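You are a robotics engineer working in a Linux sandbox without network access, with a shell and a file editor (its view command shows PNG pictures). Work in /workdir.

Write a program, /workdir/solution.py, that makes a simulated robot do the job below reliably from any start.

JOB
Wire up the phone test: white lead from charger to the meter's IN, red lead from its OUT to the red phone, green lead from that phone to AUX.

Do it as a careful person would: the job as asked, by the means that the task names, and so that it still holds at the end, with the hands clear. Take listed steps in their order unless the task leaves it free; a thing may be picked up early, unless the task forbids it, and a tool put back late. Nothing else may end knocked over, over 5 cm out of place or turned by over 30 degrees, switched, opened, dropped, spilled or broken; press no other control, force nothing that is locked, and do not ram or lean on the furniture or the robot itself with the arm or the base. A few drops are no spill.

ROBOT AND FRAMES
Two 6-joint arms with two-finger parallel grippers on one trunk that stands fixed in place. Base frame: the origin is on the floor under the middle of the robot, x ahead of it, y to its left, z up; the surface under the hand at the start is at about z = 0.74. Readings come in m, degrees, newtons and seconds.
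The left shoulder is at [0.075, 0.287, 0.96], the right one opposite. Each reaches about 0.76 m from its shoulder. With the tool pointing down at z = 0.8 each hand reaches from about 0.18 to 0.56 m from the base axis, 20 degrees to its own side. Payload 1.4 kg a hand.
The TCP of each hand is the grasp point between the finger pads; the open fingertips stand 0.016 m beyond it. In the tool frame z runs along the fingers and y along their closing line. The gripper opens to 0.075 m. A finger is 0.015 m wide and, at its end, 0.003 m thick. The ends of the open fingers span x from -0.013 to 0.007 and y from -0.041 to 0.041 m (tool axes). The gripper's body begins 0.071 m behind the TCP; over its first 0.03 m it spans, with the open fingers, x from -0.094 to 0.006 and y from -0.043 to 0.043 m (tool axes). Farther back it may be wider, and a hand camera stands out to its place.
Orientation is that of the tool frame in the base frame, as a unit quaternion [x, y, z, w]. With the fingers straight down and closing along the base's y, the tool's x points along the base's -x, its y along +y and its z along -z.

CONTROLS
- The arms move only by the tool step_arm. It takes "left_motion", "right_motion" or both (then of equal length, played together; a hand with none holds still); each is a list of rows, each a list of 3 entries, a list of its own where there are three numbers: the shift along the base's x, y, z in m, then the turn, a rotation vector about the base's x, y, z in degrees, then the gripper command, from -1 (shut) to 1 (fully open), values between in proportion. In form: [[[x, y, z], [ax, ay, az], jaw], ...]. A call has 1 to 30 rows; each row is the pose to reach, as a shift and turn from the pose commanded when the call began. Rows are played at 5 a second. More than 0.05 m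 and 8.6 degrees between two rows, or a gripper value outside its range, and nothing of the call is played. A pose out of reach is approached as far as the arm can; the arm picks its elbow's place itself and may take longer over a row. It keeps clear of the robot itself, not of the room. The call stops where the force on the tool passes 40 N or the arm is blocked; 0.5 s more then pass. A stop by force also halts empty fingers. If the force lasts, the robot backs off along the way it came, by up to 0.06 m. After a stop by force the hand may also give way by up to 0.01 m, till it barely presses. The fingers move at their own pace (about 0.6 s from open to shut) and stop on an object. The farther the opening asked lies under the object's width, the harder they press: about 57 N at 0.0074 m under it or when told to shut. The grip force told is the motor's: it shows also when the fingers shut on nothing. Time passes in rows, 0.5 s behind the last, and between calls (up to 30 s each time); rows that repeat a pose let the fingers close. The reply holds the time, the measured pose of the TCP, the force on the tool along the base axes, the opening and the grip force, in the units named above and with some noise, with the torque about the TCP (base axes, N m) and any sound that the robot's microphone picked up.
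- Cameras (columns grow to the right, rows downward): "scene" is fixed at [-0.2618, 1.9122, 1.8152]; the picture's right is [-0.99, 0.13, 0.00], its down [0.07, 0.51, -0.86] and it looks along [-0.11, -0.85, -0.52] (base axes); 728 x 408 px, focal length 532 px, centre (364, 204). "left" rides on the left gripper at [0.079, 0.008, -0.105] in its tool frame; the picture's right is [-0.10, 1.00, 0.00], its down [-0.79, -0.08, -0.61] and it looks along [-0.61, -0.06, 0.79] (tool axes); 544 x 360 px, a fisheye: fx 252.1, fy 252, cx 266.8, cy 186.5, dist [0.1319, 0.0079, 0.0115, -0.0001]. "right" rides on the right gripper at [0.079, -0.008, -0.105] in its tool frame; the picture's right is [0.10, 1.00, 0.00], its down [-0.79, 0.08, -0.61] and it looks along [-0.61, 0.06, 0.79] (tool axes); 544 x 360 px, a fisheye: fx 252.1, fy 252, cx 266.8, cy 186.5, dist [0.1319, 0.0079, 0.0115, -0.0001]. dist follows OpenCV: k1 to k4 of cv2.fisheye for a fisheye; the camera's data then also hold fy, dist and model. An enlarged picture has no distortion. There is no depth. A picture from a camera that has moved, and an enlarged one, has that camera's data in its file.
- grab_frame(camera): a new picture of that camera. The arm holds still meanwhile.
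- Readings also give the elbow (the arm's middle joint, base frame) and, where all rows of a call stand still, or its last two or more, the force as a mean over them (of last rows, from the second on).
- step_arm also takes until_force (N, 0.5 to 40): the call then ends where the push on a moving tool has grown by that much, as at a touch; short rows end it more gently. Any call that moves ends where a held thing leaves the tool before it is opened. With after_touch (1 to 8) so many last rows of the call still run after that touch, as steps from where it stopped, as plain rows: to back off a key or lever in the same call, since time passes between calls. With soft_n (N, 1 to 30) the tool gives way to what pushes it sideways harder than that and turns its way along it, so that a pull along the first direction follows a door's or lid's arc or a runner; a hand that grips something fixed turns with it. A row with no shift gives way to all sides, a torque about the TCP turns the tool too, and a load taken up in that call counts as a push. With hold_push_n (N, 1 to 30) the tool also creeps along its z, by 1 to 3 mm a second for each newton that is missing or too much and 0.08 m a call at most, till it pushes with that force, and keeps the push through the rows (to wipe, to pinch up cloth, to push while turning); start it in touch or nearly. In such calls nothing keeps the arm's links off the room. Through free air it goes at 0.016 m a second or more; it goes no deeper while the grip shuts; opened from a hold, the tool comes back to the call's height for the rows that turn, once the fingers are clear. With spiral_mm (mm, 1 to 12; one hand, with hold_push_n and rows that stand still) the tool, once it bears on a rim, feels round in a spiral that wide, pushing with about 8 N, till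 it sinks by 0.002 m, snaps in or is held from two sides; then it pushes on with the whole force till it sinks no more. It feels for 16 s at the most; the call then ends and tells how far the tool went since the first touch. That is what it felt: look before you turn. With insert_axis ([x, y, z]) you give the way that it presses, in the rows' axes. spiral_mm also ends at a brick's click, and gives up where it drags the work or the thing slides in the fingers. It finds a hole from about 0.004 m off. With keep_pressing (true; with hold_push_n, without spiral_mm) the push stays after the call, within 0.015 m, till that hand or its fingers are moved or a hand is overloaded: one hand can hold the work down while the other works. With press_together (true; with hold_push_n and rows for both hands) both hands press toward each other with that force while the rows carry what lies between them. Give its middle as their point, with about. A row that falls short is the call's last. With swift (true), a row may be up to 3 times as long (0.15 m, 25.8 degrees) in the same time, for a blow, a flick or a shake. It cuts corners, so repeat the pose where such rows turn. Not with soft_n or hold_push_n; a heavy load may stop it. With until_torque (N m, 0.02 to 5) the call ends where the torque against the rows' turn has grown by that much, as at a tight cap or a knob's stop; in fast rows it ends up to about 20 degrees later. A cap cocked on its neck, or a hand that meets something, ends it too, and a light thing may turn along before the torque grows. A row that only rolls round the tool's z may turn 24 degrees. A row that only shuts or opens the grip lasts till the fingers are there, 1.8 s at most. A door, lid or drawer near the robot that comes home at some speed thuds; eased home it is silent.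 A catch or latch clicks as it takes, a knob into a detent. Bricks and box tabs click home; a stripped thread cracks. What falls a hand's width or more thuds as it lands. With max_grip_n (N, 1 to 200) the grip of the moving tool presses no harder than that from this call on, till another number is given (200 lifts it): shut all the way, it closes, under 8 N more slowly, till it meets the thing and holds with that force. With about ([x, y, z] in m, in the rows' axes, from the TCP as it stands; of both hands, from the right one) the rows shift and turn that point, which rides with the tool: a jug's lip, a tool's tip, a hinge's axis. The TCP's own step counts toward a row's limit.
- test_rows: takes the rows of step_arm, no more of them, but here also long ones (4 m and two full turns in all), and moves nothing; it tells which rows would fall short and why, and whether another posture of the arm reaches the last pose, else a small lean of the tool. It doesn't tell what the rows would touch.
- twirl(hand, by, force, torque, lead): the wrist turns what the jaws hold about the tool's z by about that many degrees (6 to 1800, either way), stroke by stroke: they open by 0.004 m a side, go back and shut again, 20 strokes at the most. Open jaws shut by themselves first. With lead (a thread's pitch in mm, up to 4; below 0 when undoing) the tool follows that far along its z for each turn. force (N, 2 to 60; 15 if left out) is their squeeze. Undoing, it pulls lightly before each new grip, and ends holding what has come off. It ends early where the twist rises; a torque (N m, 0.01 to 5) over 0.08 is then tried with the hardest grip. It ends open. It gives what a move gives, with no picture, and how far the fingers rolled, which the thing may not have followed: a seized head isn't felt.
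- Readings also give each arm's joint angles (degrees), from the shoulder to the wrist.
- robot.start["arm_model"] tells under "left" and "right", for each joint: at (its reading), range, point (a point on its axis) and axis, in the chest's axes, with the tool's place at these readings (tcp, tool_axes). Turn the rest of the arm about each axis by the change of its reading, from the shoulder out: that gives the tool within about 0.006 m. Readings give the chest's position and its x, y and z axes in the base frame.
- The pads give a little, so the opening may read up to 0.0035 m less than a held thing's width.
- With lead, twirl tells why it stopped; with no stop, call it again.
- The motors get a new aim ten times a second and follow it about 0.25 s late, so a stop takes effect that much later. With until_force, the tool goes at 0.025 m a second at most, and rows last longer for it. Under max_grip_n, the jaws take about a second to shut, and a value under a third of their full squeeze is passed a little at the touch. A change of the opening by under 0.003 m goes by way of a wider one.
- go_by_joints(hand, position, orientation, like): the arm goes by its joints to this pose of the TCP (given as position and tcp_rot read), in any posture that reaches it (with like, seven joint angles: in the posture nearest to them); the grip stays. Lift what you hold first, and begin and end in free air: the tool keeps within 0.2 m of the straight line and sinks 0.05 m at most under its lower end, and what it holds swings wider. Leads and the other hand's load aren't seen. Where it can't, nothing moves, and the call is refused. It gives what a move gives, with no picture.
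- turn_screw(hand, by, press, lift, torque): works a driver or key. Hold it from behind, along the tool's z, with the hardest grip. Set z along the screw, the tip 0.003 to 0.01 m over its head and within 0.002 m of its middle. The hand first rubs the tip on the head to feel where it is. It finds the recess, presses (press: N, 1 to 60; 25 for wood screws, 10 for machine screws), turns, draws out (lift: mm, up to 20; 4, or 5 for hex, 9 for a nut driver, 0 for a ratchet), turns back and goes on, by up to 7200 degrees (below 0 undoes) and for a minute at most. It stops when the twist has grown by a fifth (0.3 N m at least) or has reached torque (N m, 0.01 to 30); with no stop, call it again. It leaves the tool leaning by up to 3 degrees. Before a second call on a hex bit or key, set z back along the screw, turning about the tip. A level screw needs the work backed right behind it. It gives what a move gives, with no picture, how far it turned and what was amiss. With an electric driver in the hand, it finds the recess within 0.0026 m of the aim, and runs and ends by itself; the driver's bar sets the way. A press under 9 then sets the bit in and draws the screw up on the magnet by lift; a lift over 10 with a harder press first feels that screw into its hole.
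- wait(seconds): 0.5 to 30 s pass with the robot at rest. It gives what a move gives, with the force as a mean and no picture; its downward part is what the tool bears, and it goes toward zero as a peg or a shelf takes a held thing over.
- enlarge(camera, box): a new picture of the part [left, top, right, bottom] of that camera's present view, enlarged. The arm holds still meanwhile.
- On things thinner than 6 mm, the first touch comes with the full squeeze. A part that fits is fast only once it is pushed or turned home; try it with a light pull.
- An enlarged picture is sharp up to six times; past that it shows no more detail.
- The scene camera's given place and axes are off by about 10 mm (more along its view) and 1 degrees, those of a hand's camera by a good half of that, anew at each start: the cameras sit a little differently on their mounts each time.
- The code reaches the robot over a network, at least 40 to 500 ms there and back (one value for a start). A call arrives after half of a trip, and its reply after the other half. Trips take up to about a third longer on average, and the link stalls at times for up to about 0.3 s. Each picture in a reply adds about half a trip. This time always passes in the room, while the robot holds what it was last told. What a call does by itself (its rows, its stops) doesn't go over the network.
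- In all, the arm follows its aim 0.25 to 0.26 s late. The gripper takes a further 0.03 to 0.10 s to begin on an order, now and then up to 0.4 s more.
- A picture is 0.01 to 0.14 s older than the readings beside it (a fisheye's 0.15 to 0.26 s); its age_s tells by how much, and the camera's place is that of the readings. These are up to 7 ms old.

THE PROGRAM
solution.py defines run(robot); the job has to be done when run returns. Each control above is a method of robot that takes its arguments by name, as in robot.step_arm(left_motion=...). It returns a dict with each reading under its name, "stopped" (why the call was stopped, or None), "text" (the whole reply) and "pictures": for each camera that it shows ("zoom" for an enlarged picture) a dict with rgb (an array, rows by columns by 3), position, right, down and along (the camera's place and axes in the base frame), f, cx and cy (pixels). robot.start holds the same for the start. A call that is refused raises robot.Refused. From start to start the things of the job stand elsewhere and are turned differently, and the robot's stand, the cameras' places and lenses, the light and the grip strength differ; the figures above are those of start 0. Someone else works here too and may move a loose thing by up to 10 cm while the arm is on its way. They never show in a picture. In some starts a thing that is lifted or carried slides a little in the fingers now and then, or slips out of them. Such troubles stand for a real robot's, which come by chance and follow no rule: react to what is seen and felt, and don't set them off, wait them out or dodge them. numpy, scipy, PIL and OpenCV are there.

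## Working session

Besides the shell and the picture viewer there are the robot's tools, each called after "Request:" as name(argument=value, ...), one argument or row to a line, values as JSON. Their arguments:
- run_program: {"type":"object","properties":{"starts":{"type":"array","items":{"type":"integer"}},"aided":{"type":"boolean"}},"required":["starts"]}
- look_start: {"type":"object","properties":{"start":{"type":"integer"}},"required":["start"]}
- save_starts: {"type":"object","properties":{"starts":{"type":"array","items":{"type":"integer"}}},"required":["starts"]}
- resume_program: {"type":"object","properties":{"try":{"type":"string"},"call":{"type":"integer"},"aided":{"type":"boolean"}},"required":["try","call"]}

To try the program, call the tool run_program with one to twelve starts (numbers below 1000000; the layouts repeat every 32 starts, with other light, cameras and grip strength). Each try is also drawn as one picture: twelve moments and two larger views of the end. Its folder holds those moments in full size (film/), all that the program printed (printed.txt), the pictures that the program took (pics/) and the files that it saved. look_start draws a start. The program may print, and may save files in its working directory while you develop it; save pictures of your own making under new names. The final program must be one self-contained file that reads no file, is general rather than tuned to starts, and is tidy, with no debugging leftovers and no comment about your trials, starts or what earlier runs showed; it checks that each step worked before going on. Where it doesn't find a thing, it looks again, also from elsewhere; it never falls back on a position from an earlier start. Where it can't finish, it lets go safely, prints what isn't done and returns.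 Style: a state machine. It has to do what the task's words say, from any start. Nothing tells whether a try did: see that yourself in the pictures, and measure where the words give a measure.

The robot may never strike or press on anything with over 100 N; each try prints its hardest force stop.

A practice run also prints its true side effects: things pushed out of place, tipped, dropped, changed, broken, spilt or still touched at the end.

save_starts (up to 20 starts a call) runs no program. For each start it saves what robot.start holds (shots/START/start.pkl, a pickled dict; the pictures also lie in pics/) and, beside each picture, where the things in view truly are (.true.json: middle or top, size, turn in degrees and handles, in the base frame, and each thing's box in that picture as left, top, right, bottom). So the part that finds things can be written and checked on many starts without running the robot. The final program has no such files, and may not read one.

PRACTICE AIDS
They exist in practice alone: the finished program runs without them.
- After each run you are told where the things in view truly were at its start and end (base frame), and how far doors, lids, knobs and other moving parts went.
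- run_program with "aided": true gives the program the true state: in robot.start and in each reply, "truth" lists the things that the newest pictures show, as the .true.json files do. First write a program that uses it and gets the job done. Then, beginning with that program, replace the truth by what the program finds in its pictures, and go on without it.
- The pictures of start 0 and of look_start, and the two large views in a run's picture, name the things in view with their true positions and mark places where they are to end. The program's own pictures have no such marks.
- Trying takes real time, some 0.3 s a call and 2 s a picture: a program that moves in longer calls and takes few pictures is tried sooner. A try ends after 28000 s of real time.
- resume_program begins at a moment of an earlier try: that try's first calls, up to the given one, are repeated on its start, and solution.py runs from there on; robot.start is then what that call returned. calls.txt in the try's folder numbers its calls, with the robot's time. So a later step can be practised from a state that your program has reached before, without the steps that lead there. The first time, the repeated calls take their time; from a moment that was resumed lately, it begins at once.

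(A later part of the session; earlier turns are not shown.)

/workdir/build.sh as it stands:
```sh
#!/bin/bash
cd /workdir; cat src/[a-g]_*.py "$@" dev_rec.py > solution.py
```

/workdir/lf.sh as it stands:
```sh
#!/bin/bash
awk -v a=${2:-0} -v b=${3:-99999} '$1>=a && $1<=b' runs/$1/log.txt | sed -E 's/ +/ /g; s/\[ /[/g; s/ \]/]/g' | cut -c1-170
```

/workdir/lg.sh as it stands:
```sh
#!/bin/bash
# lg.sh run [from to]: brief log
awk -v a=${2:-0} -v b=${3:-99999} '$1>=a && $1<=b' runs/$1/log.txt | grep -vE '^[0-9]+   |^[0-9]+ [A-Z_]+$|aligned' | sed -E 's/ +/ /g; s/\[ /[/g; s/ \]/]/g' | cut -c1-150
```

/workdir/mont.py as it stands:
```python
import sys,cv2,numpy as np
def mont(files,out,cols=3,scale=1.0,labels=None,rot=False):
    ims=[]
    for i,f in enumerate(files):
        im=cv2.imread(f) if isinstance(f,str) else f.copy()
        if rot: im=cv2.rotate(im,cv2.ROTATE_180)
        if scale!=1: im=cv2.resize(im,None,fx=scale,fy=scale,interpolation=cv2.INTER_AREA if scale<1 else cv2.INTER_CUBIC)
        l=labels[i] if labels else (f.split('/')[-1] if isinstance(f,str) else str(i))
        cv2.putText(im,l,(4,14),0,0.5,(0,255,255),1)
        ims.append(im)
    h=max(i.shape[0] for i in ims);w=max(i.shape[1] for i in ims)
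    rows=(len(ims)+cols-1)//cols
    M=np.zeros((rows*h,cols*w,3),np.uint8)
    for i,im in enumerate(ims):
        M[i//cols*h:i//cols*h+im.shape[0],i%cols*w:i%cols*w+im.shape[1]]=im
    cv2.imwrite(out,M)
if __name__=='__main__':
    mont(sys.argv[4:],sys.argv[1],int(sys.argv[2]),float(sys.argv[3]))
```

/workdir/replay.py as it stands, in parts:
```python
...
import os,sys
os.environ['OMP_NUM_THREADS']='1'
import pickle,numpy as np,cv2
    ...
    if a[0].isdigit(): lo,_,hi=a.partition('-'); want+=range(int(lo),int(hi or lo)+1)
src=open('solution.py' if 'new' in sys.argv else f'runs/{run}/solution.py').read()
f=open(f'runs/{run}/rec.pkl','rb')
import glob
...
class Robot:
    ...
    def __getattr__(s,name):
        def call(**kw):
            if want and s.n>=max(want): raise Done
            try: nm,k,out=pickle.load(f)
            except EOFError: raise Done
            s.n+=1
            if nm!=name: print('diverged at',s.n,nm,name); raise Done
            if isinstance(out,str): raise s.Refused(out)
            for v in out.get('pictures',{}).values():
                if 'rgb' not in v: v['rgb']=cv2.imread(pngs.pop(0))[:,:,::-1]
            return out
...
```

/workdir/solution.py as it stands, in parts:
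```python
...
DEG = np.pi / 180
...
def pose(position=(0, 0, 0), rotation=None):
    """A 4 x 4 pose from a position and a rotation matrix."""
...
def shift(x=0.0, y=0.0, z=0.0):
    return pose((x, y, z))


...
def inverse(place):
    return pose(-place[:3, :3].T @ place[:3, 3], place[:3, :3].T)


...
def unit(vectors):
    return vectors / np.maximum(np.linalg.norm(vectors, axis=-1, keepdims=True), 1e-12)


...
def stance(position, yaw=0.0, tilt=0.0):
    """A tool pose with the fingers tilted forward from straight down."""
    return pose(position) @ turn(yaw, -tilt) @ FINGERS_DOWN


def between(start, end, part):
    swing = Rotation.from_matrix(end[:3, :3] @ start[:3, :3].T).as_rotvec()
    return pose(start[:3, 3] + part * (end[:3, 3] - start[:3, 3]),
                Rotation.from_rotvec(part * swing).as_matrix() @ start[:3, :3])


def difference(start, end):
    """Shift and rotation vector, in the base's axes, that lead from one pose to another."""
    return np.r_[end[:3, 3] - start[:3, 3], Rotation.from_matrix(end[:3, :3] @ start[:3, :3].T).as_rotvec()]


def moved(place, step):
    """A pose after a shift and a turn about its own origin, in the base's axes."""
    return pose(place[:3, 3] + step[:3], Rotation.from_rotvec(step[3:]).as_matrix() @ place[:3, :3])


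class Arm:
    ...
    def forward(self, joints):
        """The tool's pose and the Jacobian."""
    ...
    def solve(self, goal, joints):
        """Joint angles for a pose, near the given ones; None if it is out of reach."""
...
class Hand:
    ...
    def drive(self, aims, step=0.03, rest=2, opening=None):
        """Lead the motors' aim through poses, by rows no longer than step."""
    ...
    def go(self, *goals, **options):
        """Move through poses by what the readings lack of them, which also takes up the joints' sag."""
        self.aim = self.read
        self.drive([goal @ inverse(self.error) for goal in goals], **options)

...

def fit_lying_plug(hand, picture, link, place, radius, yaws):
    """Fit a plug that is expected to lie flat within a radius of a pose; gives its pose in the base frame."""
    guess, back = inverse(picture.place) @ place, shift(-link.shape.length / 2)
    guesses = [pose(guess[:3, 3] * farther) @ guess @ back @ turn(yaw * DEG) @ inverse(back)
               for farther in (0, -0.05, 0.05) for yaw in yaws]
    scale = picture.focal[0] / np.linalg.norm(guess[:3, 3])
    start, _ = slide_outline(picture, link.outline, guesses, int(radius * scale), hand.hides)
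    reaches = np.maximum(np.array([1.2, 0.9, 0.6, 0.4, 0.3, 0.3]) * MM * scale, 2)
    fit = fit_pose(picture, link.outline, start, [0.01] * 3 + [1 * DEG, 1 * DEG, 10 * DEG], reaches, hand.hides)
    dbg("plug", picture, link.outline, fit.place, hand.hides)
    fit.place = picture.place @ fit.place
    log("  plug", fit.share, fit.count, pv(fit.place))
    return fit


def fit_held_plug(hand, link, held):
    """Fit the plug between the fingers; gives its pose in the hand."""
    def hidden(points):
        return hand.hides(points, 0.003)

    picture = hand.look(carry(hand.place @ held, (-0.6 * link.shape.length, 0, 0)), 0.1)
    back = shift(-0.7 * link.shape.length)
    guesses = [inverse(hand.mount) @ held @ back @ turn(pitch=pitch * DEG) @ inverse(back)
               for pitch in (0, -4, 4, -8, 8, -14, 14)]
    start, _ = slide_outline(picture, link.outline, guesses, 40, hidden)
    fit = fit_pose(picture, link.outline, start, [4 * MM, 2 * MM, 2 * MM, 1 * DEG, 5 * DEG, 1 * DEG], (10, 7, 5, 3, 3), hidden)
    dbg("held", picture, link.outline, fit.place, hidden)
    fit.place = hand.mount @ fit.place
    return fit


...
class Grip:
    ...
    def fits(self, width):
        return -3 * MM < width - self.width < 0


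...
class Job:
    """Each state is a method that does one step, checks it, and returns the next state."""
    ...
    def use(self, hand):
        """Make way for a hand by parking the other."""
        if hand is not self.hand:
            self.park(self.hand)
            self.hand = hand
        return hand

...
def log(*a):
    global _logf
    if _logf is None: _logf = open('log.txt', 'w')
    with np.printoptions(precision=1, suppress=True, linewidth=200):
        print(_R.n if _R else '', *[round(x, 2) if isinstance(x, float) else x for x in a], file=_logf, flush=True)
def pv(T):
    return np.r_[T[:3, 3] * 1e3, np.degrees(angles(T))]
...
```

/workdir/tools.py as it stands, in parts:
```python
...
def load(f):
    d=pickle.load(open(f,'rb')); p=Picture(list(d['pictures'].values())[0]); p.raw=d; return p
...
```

View /workdir/view/a.png

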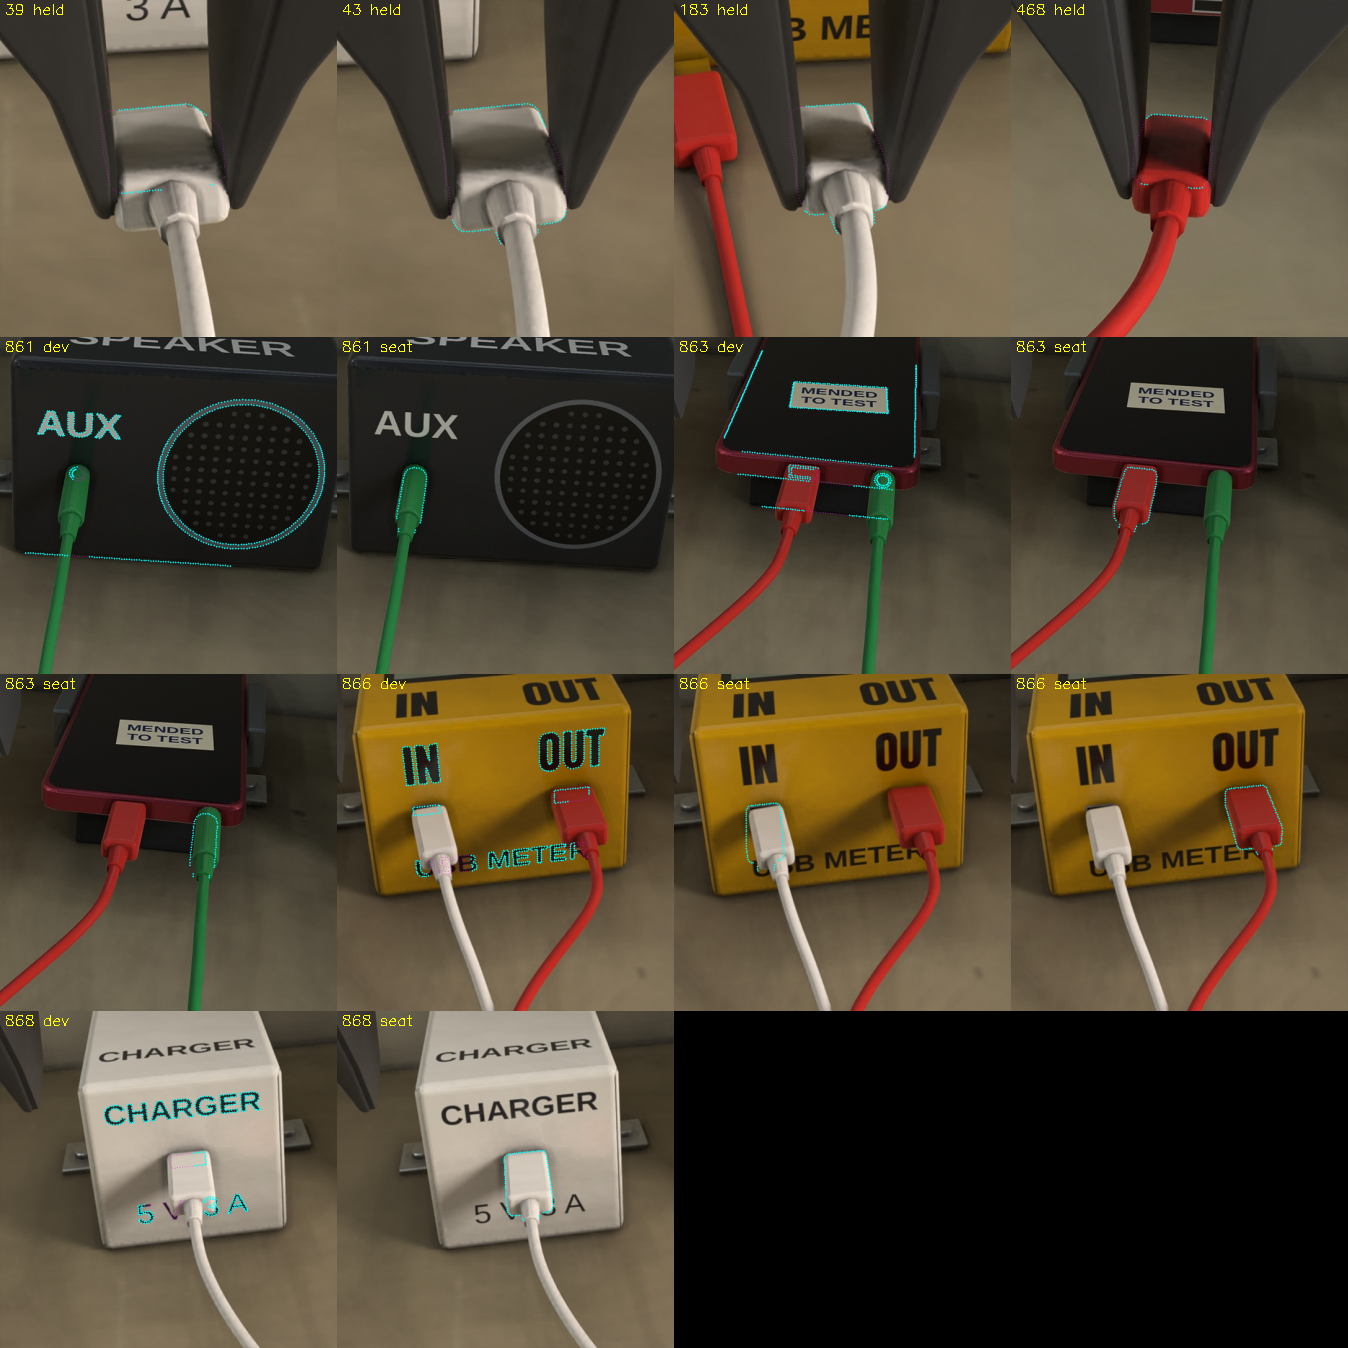

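```bash
cd /workdir && ./lf.sh 017_start6 282 362 | grep -vE "down|guess|^[0-9]+ [A-Z]+$" | cut -c1-110;  python replay.py 017_start6 278 284-292 300-308 324-329 343-345 362
```

```text
282 LINK the red lead's wide plug in the meter's OUT
285 plug 0.46 32 [472.3 -47. 728.6 10.9 0.4 -0.1]
286 plug 0.23 17 [453.1 -52.7 732.1 16.4 0.2 -0.7]
289 plug 0.46 36 [472.2 -46.2 730.8 10.6 0.2 0.2]
290 plug 0.76 69 [454.8 72. 743.7 10.7 0.2 0.5]
290 grip True False 16.0 [-98. -0.9 -4.5 -0. 0. 0.] 15.0
292 plug 0.67 60 [459.5 71.2 742.9 10.3 0.3 0.6]
294 plug 0.78 72 [458.7 70.5 744.9 10.3 0.8 1.1]
299 TABLE wide plug [0.5 0.2 3.4] [0.7 1.3 10.1]
300 width 0.2
305 plug 0.97 72 [456.2 78. 739.2 9.9 0.7 0.4]
305 grip False False 16.0 [-43. -0. -4.5 0. 0. 0.] 33.0
307 plug 0.79 87 [461.6 68.3 746.6 9.3 0.5 -0.]
309 plug 0.98 65 [464.6 67.9 743.4 9.3 0. 0.4]
321 TABLE wide plug [1.1 0.2 1.1] [-3.3 -0.4 7.8]
322 width 0.3
327 plug 0.96 72 [453.3 91.9 740.9 21. 0.7 0.3]
327 grip True False 16.0 [-43. 0.2 -4.5 -2.5 0. 0.] 15.0
329 plug 0.8 103 [458.4 83.2 745.8 20.9 0.6 -1.9]
331 plug 1.0 84 [461.6 81.6 742.7 20.8 -0. 0.7]
336 TABLE wide plug [0.7 -0.4 4.2] [0.3 2.9 7.2]
337 width 1.6
338 LAY_DOWN
338 lay [395.7 91.6 744.5 0. 0. 0.]
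345 plug 0.89 83 [391.4 96.5 745.8 7.1 0.1 0.5]
345 grip True True 31.0 [-18. 0. -4.5 0. 0. 0.] 33.0
347 plug 0.97 131 [398.3 89.4 746.2 6.3 1.3 0.1]
349 plug 0.98 129 [398.7 88.5 744.9 6.3 1.3 0.8]
356 TABLE wide plug [-0.4 -0.6 0.7] [-2.4 -1.8 7.]
357 width 14.8
360 held 1.0 62 [-0.8 0.2 -1.5 0.6 1.2 0.7] 14.6
362 device 0.96 498 [1.7 12.2 -1.2 -0. 0.7 0.7]
```

View /workdir/view/a.png

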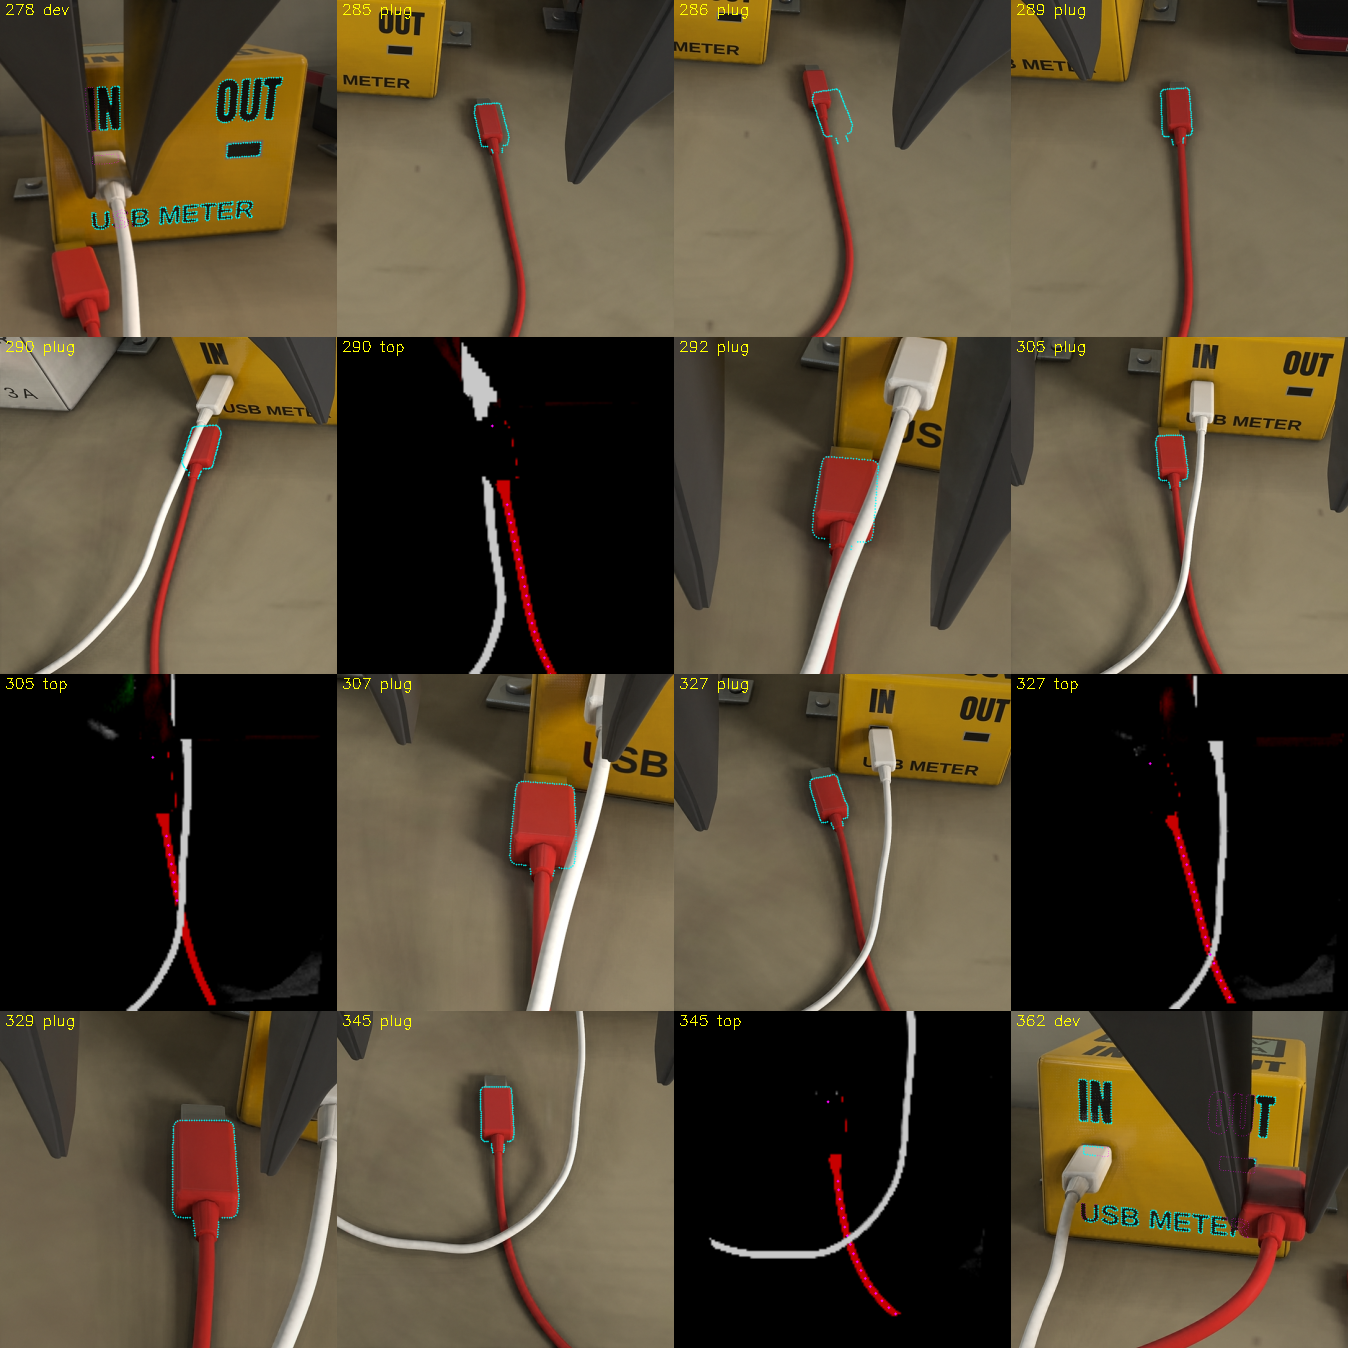

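```bash
cd /workdir && for s in 2 3; do ./lg.sh 017_start$s | grep -v "device " | cut -c1-120; done; ./lg.sh 017_start16 | grep -E "LINK|PUSHED|at12|touch|SETB" | head -16;  ./lg.sh 017_start16 560| cut -c1-100
```

```text
4 mount [-5.2 -15.2 -0.8 -0.1 -0. 0.]
8 mount [-2.7 -5.5 -4.3 -0. 0. 0.]
21 devices [497.5 334.2 780. -2.3] [491.7 190.8 780. -2.2] [482. -8. 780. -2.2] [476.4 -166.9 780. -2.4]
21 LINK the white lead's wide plug in the charger
24 grip True True 31.0 [-18. 0. -4.5 0. 0. 0.] 33.0
35 TABLE wide plug [0.4 -0.5 0.5] [-7.4 -2.2 11.2]
36 width 15.0
39 held 0.55 36 [-1.5 -0.4 -8.9 -0.2 16.6 -0.1] 14.9
41 held 0.66 33 [-0.2 0.1 -1. 0.1 12.3 -0.] 14.9
43 held 0.49 33 [-1.8 0.3 -8.7 0.2 14.3 0.4] 14.9
43 lay [397.5 476.5 744.5 0. 0. 0.]
50 grip True True 31.0 [-18. 0. -4.5 0. 0. 0.] 33.0
62 TABLE wide plug [-0.1 -1. 1.3] [-3.3 -0.8 10.1]
63 width 15.1
66 held 0.37 23 [-0.6 -0.2 -8.4 -0.2 17. -0.1] 14.7
68 held 0.95 56 [-0.4 -0.1 -0.7 -0. 0.2 0.2] 14.7
148 touch [-0.8 -0.3 -0.4 0.1 0.2 -0.] [-0.3 0.1 4.6]
152 at12 [6.2 -0. 0.7 -0.1 -1.1 -0.]
157 PUSHED the white lead's wide plug in the charger 12 snap [8.2 -0.1 0.3 0. 0.2 0.2] 9.1
160 LINK the white lead's small plug in the meter's IN
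163 grip True False 16.0 [-40.7 -0.2 -4. 2.5 0. 0.] 33.0
169 grip True False 16.0 [-40.7 -0.2 -3.9 2.5 0. 0.] 33.0
182 TABLE small plug [0.3 0.5 0.1] [-2.9 -1.2 8.8]
183 width 0.9
188 grip True False 16.0 [-40.7 0. -4. 0. 0. 0.] 33.0
201 TABLE small plug [0.9 0.3 0.] [-0.2 -1.3 8.]
202 width 0.0
207 grip True False 16.0 [-40.7 -0.2 -3.9 2.5 0. 0.] 33.0
219 TABLE small plug [-1.2 0.2 -0.2] [-5.8 -0.5 9.4]
220 width 0.9
225 grip True False 16.0 [-40.7 -0. -4. 0. 0. 0.] 33.0
238 TABLE small plug [-0.1 -0.3 -0.1] [-4.7 -0.1 7.1]
239 width 1.0
244 grip True False 16.0 [-40.7 0. -4. 0. 0. 0.] 33.0
255 TABLE small plug [-0.2 0.1 0.1] [-3.9 -0.7 5.8]
256 width 1.0
261 grip True False 16.0 [-40.7 -0.2 -4. 2.5 0. 0.] 15.0
276 TABLE small plug [-0.5 0.6 -0.4] [-3.8 -0.8 7.2]
277 width 1.7
278 lay [427.5 380.8 744. 0. 0. 0.]
285 grip True False 16.0 [-40.7 0. -4. 0. 0. 0.] 15.0
294 TABLE small plug [-0.7 -0.4 2.6] [-3.6 -0.3 6.6]
295 width 4.2
300 grip True False 16.0 [-45.6 1.5 -4. -7.5 0. 0.] 15.0
307 grip True False 16.0 [-40.6 0.9 -3.9 -10. 0. 0.] 15.0
310 SETBACK stopped in row 8 (left hand): the force on the tool passed its limit at 47 N (the readings are from after th
4 mount [0.1 -3.5 7.8 0.7 -0.1 0.]
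8 mount [8.1 1.2 6.4 0.3 -0. -0.]
21 devices [540.9 288.3 780. -1.8] [536.7 144.8 780. -1.7] [529.1 -53.7 780. -1.6] [524.7 -212.4 780. -1.7]
21 LINK the white lead's wide plug in the charger
24 grip True False 16.0 [-83. -0.2 -4.5 2.5 0. 0.] 15.0
36 TABLE wide plug [-0.5 -0.2 0.9] [-3.3 1.3 7.3]
37 width 1.7
38 lay [453.3 157.7 744.5 0. 0. 0.]
45 grip True True 31.0 [-18. 0. -4.5 0. 0. 0.] 33.0
53 grip True True 31.0 [-18. 0. -4.5 0. 0. 0.] 33.0
62 TABLE wide plug [0.9 0.9 6.9] [-4.3 1.1 13.6]
66 grip True False 16.0 [-43. 0.2 -4.5 -2.5 0. 0.] 15.0
77 TABLE wide plug [-0. 0.2 1.5] [-1.9 -0.1 6.8]
78 width 3.5
79 lay [452.5 130.6 744.5 0. 0. 0.]
86 grip True True 31.0 [-18. 0. -4.5 0. 0. 0.] 33.0
96 TABLE wide plug [-0.4 0.5 1.4] [-5.3 2.5 5.6]
97 width 14.8
100 held 0.94 64 [-0.1 -0. -0.8 0.1 1. -0.6] 14.8
164 touch [1.2 0.3 -0.2 -0. 0.2 -0.1] [-7.8 0. 5.5]
168 at12 [3.9 -0.1 0.7 0.1 -0.2 0.1]
174 PUSHED the white lead's wide plug in the charger 15 snap [8.6 -0.1 0.2 0. 0.5 0.1] 9.1
177 LINK the white lead's small plug in the meter's IN
180 grip True False 16.0 [-98. 17.8 -3.9 -20. 0. 0.] 15.0
195 TABLE small plug [0. 0.6 -0.6] [-3.5 1.7 7.7]
196 width 1.5
197 lay [448.5 41.9 744. 0. 0. 0.]
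222 grip True True 27.4 [-15.7 0. -4. 0. 0. 0.] 33.0
240 grip True False 24.4 [-15.7 0. -4. 180. 0. 0.] 15.0
246 grip True False 16.0 [-54.3 7.5 -3.9 -22.5 0. 0.] 15.0
265 TABLE small plug [-0.7 -0.1 -5.6] [-1.6 0.3 2.4]
266 width 0.0
271 grip True False 16.0 [-61. -28.9 -4. 75. 0. 0.] 15.0
277 grip True False 16.0 [-79.4 -7.4 -4. -177.5 0. 0.] 15.0
295 TABLE small plug [0.6 0. -3.] [-0.2 -0.7 7.8]
296 width 2.1
297 lay [437.5 162.1 744. -110.1 0. 0.]
327 grip True False 16.0 [-45. 3.6 -4. -20. 0. 0.] 15.0
340 grip False False 24.4 [-15.7 0. -4. 180. 0. 0.] 33.0
372 grip True False 16.0 [-45. 3.6 -4. -20. 0. 0.] 15.0
386 grip False False 24.4 [-15.7 0. -4. 180. 0. 0.] 33.0
21 LINK the white lead's wide plug in the charger
127 touch [1.6 0.7 -0.4 0.1 0.1 -0.] [-4.4 0.2 8.3]
131 at12 [7.9 0.1 0.8 -0. -0.7 -0.2]
136 PUSHED the white lead's wide plug in the charger 12 snap [8.5 0.1 -0.2 0.1 0.4 -0.2] 9.1
139 LINK the white lead's small plug in the meter's IN
257 touch [-0.1 0.2 -0.3 0. 0.4 -0.1] [-9.6 1.3 6.7]
261 at12 [5.2 -0.4 1.1 -0.2 0.2 0.2]
266 PUSHED the white lead's small plug in the meter's IN 12 snap [5.3 -0.4 0.8 -0.4 0.3 -0.1] 6.5
269 LINK the red lead's wide plug in the meter's OUT
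428 touch [-0.6 -0.2 2.2 -0. -0.2 -0.2] [-1.9 1.7 -0.1]
432 at12 [3.8 -0.2 1.2 0.2 -0.3 -0.3]
439 PUSHED the red lead's wide plug in the meter's OUT 18 snap [8.7 -0.3 1.3 -0.1 -0.1 -0.3] 9.1
443 LINK the red lead's small plug in the red phone
670 touch [0.5 0.4 -0.5 0.2 0.2 -0.1] [-6.3 -2.5 4.1]
674 at12 [6.5 0.1 0.2 0.2 0.3 -0.4]
679 PUSHED the red lead's small plug in the red phone 12 snap [6.5 0.1 0.1 0.2 0.2 -0.2] 6.5
670 touch [0.5 0.4 -0.5 0.2 0.2 -0.1] [-6.3 -2.5 4.1]
674 at12 [6.5 0.1 0.2 0.2 0.3 -0.4]
679 PUSHED the red lead's small plug in the red phone 12 snap [6.5 0.1 0.1 0.2 0.2 -0.2] 6.5
682 LINK the green lead's jack plug in the red phone
685 grip True False 16.0 [-50.6 -0.7 -4.4 2.5 0. 0.] 41.0
697 TABLE jack plug [0.6 -0.7 0.5] [-2.9 -0.8 6.]
698 width 0.0
703 grip True False 16.0 [-50.6 -0.4 -4.4 2.5 0. 0.] 41.0
714 TABLE jack plug [-0.3 -1.6 0.4] [-4.7 -1.1 6.3]
715 width 0.3
720 grip True False 16.0 [-45.6 -0.2 -4.4 2.5 0. 0.] 41.0
733 TABLE jack plug [0.3 -0.8 0.] [-4.8 -2.2 6.]
734 width 0.1
739 grip True False 16.0 [-60.6 -1.1 -4.4 2.5 0. 0.] 41.0
752 TABLE jack plug [-0.3 -0.1 0.2] [-2.8 -1.1 5.8]
753 width 0.1
762 grip True False 16.0 [-70.6 -0. -4.4 2.5 0. 0.] 41.0
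789 TABLE jack plug [0.8 -0.4 -2.9] [1.7 -3.3 5.9]
790 width 0.2
808 grip True False 16.0 [-50.6 -0.2 -4.4 2.5 0. 0.] 33.0
826 TABLE jack plug [0.4 -0.2 -1.9] [-2.2 -1.5 6.9]
827 width 0.9
```

```bash
cd /workdir && python replay.py 017_start3 24-28 45-49 53 66 86 180 199-203 222 
```

```text
(no output)
```

View /workdir/view/a.png

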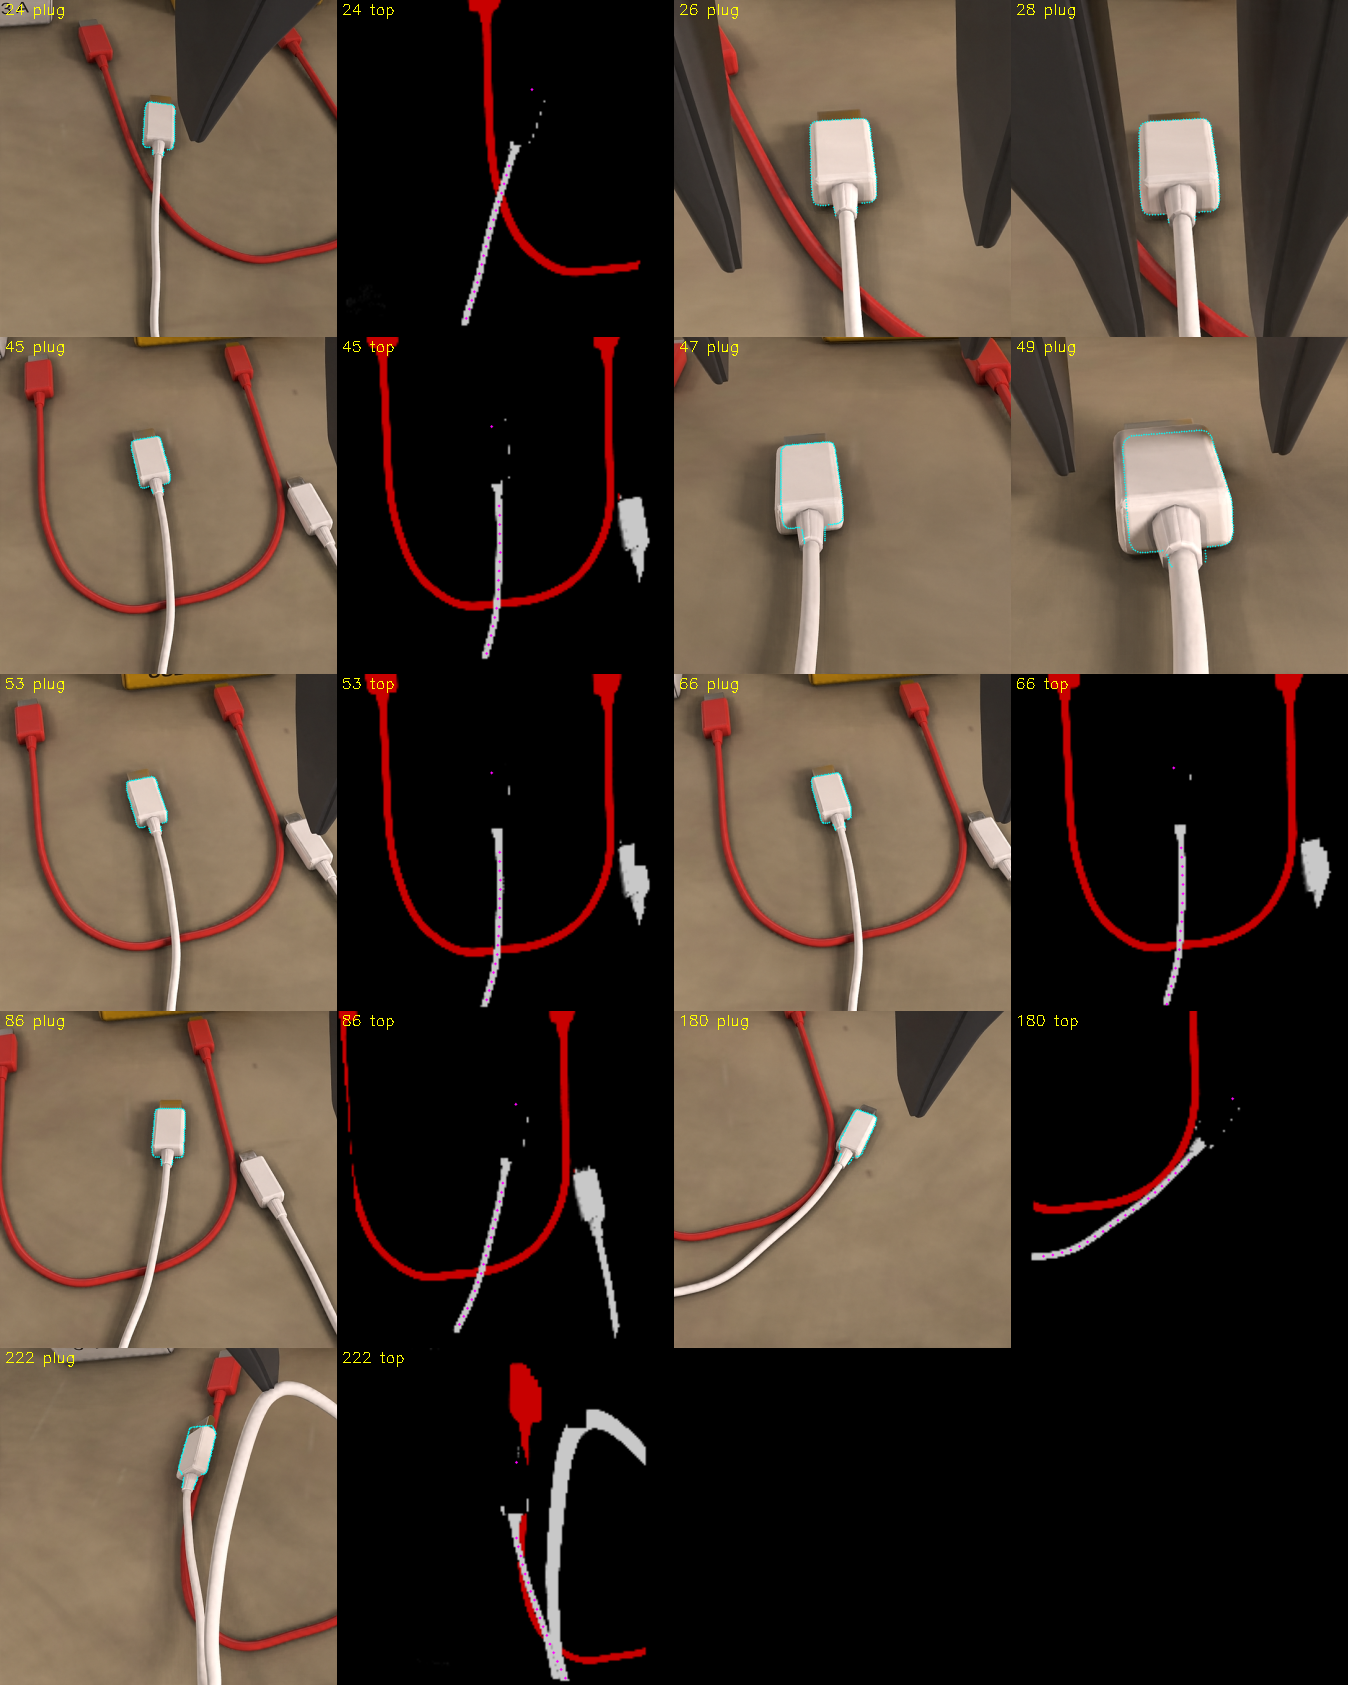

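```bash
cd /workdir && cat > pp.py <<'E'
"""pp.py run calls...: show the raw pictures taken at those calls"""
import sys,glob,os,cv2
from mont import mont
run=sys.argv[1]; want=[]
for a in sys.argv[2:]: lo,_,hi=a.partition('-'); want+=range(int(lo),int(hi or lo)+1)
pngs=sorted((p for p in glob.glob(f'runs/{run}/pics/*.png') if not os.path.basename(p).startswith('000_')),key=lambda p:int(os.path.basename(p).split('_')[0]))
calls=[int(l.split()[0]) for l in open(f'runs/{run}/calls.txt') if l.split()[-1] in('enlarge','grab_frame')]
sel=[(c,p) for c,p in zip(calls,pngs) if c in want][:12]
c=min(len(sel),4 if len(sel)>6 else 3)
mont([p for _,p in sel],'view/a.png',c,{4:0.6,3:0.75,2:1,1:1}[c],[str(c) for c,_ in sel],rot=True)
E
python pp.py 017_start3 179 184 204-221; ./lf.sh 017_start3 195 205
```

```text
195 down [0. 0.6 -0.6] [-3.5 1.7 7.7]
195 TABLE small plug [0. 0.6 -0.6] [-3.5 1.7 7.7]
195 GRASP
196 width 1.5
197 LAY_DOWN
197 lay [448.5 41.9 744. 0. 0. 0.]
201 SEEK
203 guess 0.82 [349. 50.9 744.] -160.0
203 guess 0.81 [449. 203.9 744.] 20.0
203 guess 0.8 [392. 125.9 744.] -30.0
203 guess 0.76 [409. 95.9 744.] 60.0
204 plug 0.43 42 [331. 47.6 763.9 -159.3 0.8 0.2]
205 plug 0.52 35 [461.8 205.8 743.3 15.7 -0. -0.2]
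```

View /workdir/view/a.png

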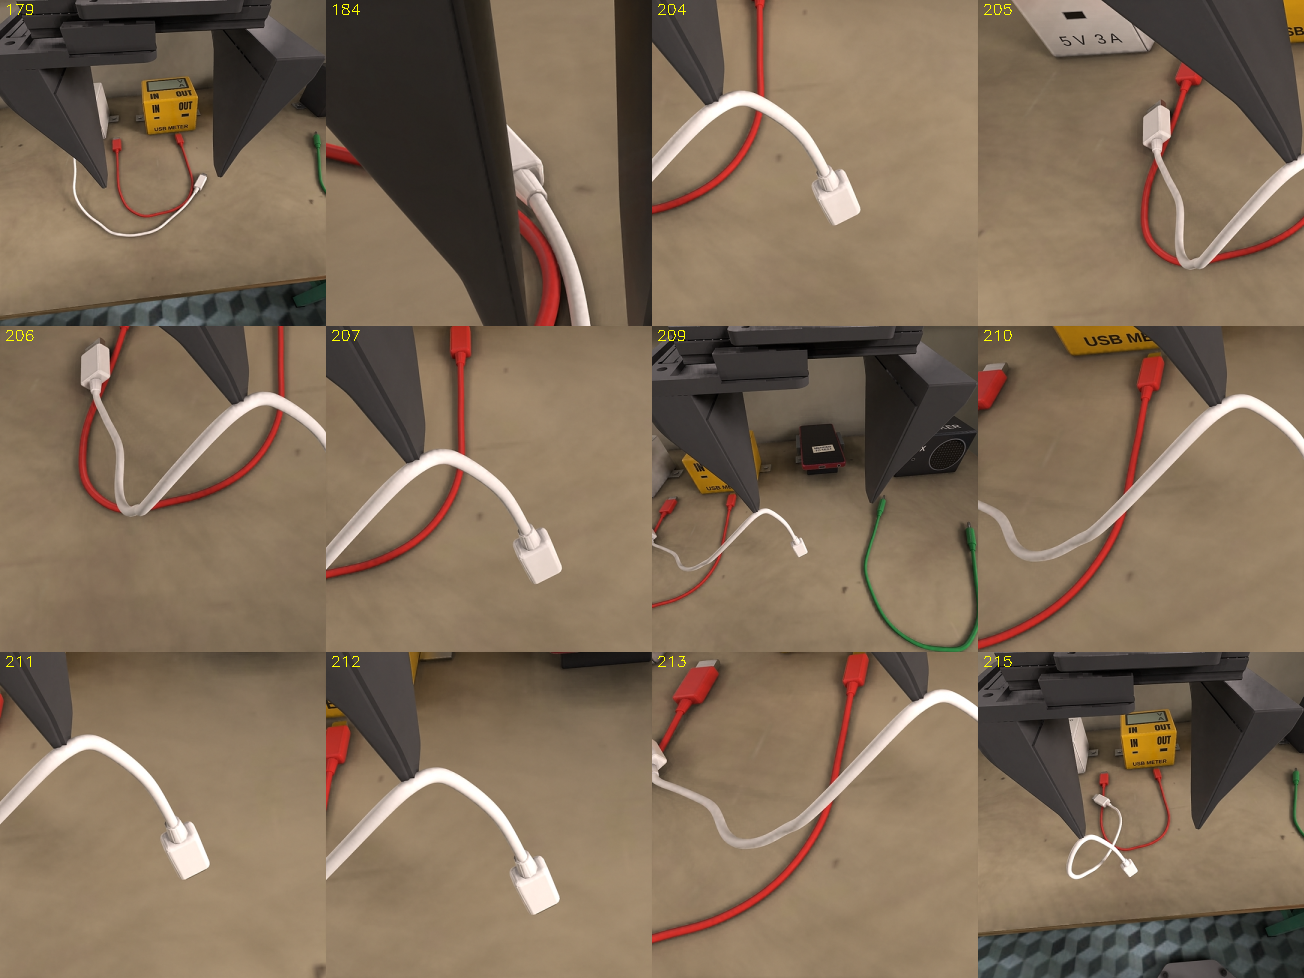

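```bash
cd /workdir && cat > x_run.py <<'E'


SLACK = np.radians([0.9, 1.1, 1.1, 1.8, 1.8, 1.8])
def run(robot):
    job = Job(robot)
    ray = unit(np.array([1, 0, -0.4]))
    for side, x, y in ((0, 0.43, 0.3), (0, 0.45, 0.03), (1, 0.48, -0.05), (1, 0.43, -0.25)):
        hand = job.use(job.hands[side])
        goal = stance((x - 0.02, y, 0.80), 0, 33 * DEG)
        tip = inverse(goal) @ pose(goal[:3, 3] + (0.028, 0, -0.012))
        hand.go(shift(z=0.1) @ goal, pose(-ray * 0.03) @ goal, opening=0.01, rest=2)
        hand.go(goal, step=0.006)
        for speed in (0.004, 0.002):
          for k in range(5):
            aim = moved(hand.aim, difference(hand.place, goal))
            if k == 0 and speed == 0.002: aim = pose((0, 0.002, 0.002)) @ aim
            tool, jac = hand.arm.forward(hand.joints)
            way = np.linalg.solve(jac, np.r_[ray * 0.012, 0, 0, 0])
            back = difference(tool, hand.arm.forward(hand.joints - np.sign(way) * np.maximum(np.abs(way), SLACK))[0])
            start = moved(aim, back)
            n = int(np.linalg.norm(back[:3]) / speed) + 1
            hand.drive([start] * 3 + [between(start, aim, (i + 1) / n) for i in range(n)], rest=1)
            log(side, y, speed, k, pv(inverse(goal @ tip) @ hand.place @ tip), (np.degrees(way), back * 1e3) if k == 0 and speed == 0.004 else '')
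        for k in range(3):
            hand.drive([pose(ray * 0.0025) @ hand.aim], step=0.001, rest=1)
            log(' on', pv(inverse(pose(ray * 0.0025 * (k + 1)) @ goal @ tip) @ hand.place @ tip))
E
./build.sh x_run.py
cat > harvest.py <<'E'
"""harvest.py runs...: store the inputs of the plug fits"""
import os,sys
os.environ['OMP_NUM_THREADS']='1'
import pickle,glob,numpy as np,cv2
for run in sys.argv[1:]:
    f=open(f'runs/{run}/rec.pkl','rb')
    pngs=sorted((p for p in glob.glob(f'runs/{run}/pics/*.png') if not os.path.basename(p).startswith('000_')),key=lambda p:int(os.path.basename(p).split('_')[0]))
    class Done(BaseException): pass
    class Robot:
        class Refused(Exception): pass
        start=pickle.load(f)[2]; n=0
        def __getattr__(s,name):
            def call(**kw):
                try: nm,k,out=pickle.load(f)
                except EOFError: raise Done
                s.n+=1
                if nm!=name: print('diverged',s.n); raise Done
                if isinstance(out,str): raise s.Refused(out)
                for v in out.get('pictures',{}).values():
                    s.png=pngs.pop(0); s.meta=dict(v); v['rgb']=cv2.imread(s.png)[:,:,::-1]
                return out
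            return call
    G={}; exec(compile(open(f'runs/{run}/solution.py').read(),'s','exec'),G); R=Robot(); data=[]
    G['log']=lambda *a:None
    def wrap(name):
        fn=G[name]
        def w(hand,*a):
            out=fn(hand,*a)
            args=[('link',G['LINKS'].index(x)) if isinstance(x,G['Link']) else None if isinstance(x,G['Picture']) else x for x in a]
            data.append(dict(kind=name,run=run,n=R.n,png=R.png,meta=R.meta,mount=hand.mount,place=hand.place,width=hand.width,args=args,out=(out.place,out.share,out.count) if hasattr(out,'place') else out))
            return out
        G[name]=w
    for n in ('fit_lying_plug','fit_held_plug','sits_in'): wrap(n)
    try: G['_run'](R)
    except Done: pass
    pickle.dump(data,open(f'runs/{run}/fits.pkl','wb')); print(run,len(data))
E
time (python harvest.py 017_start2 017_start6 & python harvest.py 017_start3 017_start16; wait)
```

```text
Not done: the white lead's small plug in the meter's IN; the red lead's wide plug in the meter's OUT; the red lead's small plug in the red phone; the green lead's jack plug in the red phone; the green lead's jack plug in AUX
017_start2 39
All three leads are plugged in.
017_start6 56
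Not done: the white lead's small plug in the meter's IN; the red lead's wide plug in the meter's OUT; the red lead's small plug in the red phone; the green lead's jack plug in the red phone; the green lead's jack plug in AUX
017_start3 103
Not done: the green lead's jack plug in the red phone; the green lead's jack plug in AUX
017_start16 61
real	5m11.041s
user	7m22.258s
sys	0m2.667s
```

Request:
run_program(
  starts=[0,5],
)

```text
start 0: the program ran to its end; ended at 151 s after 62 calls; force stops 0; side effects: none; picture: runs/018_start0/film.png
truly, at the start (base frame, m): white lead middle [0.38, 0.304, 0.742]; white wide plug middle [0.497, 0.314, 0.744], turned -113.0 degrees; white small plug middle [0.441, 0.213, 0.744], turned -113.0 degrees; red lead middle [0.276, -0.009, 0.742]; red wide plug middle [0.36, 0.076, 0.744], turned -73.0 degrees; red small plug middle [0.382, -0.042, 0.744], turned -74.0 degrees; green lead middle [0.287, -0.127, 0.742]; green jack plug middle [0.406, -0.099, 0.744], turned -105.0 degrees; green jack plug middle [0.362, -0.211, 0.744], turned -105.0 degrees; burnt charging board middle [0.3, 0.44, 0.743], turned -90.0 degrees
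truly, at the end (base frame, m): white lead middle [0.38, 0.304, 0.742]; white wide plug middle [0.497, 0.314, 0.744], turned -113.0 degrees; white small plug middle [0.441, 0.213, 0.744], turned -113.0 degrees; red lead middle [0.276, -0.009, 0.742]; red wide plug middle [0.36, 0.076, 0.744], turned -73.0 degrees; red small plug middle [0.382, -0.042, 0.744], turned -74.0 degrees; green lead middle [0.287, -0.127, 0.742]; green jack plug middle [0.406, -0.099, 0.744], turned -105.0 degrees; green jack plug middle [0.362, -0.211, 0.744], turned -105.0 degrees; burnt charging board middle [0.3, 0.44, 0.743], turned -90.0 degrees; new charging board middle [0.35, 0.55, 0.751], turned -90.0 degrees; board rest middle [0.35, 0.55, 0.744], turned -90.0 degrees

start 5: the program ran to its end; ended at 161 s after 62 calls; force stops 0; side effects: none; picture: runs/018_start5/film.png
truly, at the start (base frame, m): white lead middle [0.305, 0.171, 0.742]; white wide plug middle [0.374, 0.262, 0.744], turned -62.0 degrees; white small plug middle [0.417, 0.155, 0.744], turned -62.0 degrees; red lead middle [0.26, 0.003, 0.742]; red wide plug middle [0.323, 0.105, 0.744], turned -61.0 degrees; red small plug middle [0.37, -0.006, 0.744], turned -61.0 degrees; green lead middle [0.299, -0.183, 0.742]; green jack plug middle [0.402, -0.118, 0.744], turned -87.0 degrees; green jack plug middle [0.397, -0.239, 0.744], turned -87.0 degrees
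truly, at the end (base frame, m): white lead middle [0.305, 0.171, 0.742]; white wide plug middle [0.374, 0.262, 0.744], turned -62.0 degrees; white small plug middle [0.417, 0.155, 0.744], turned -62.0 degrees; red lead middle [0.26, 0.003, 0.742]; red wide plug middle [0.323, 0.105, 0.744], turned -61.0 degrees; red small plug middle [0.37, -0.006, 0.744], turned -61.0 degrees; green lead middle [0.299, -0.183, 0.742]; green jack plug middle [0.402, -0.118, 0.744], turned -87.0 degrees; green jack plug middle [0.397, -0.239, 0.744], turned -87.0 degrees; burnt charging board middle [0.3, 0.44, 0.743], turned -90.0 degrees; new charging board middle [0.35, 0.55, 0.751], turned -90.0 degrees; board rest middle [0.35, 0.55, 0.744], turned -90.0 degrees
```

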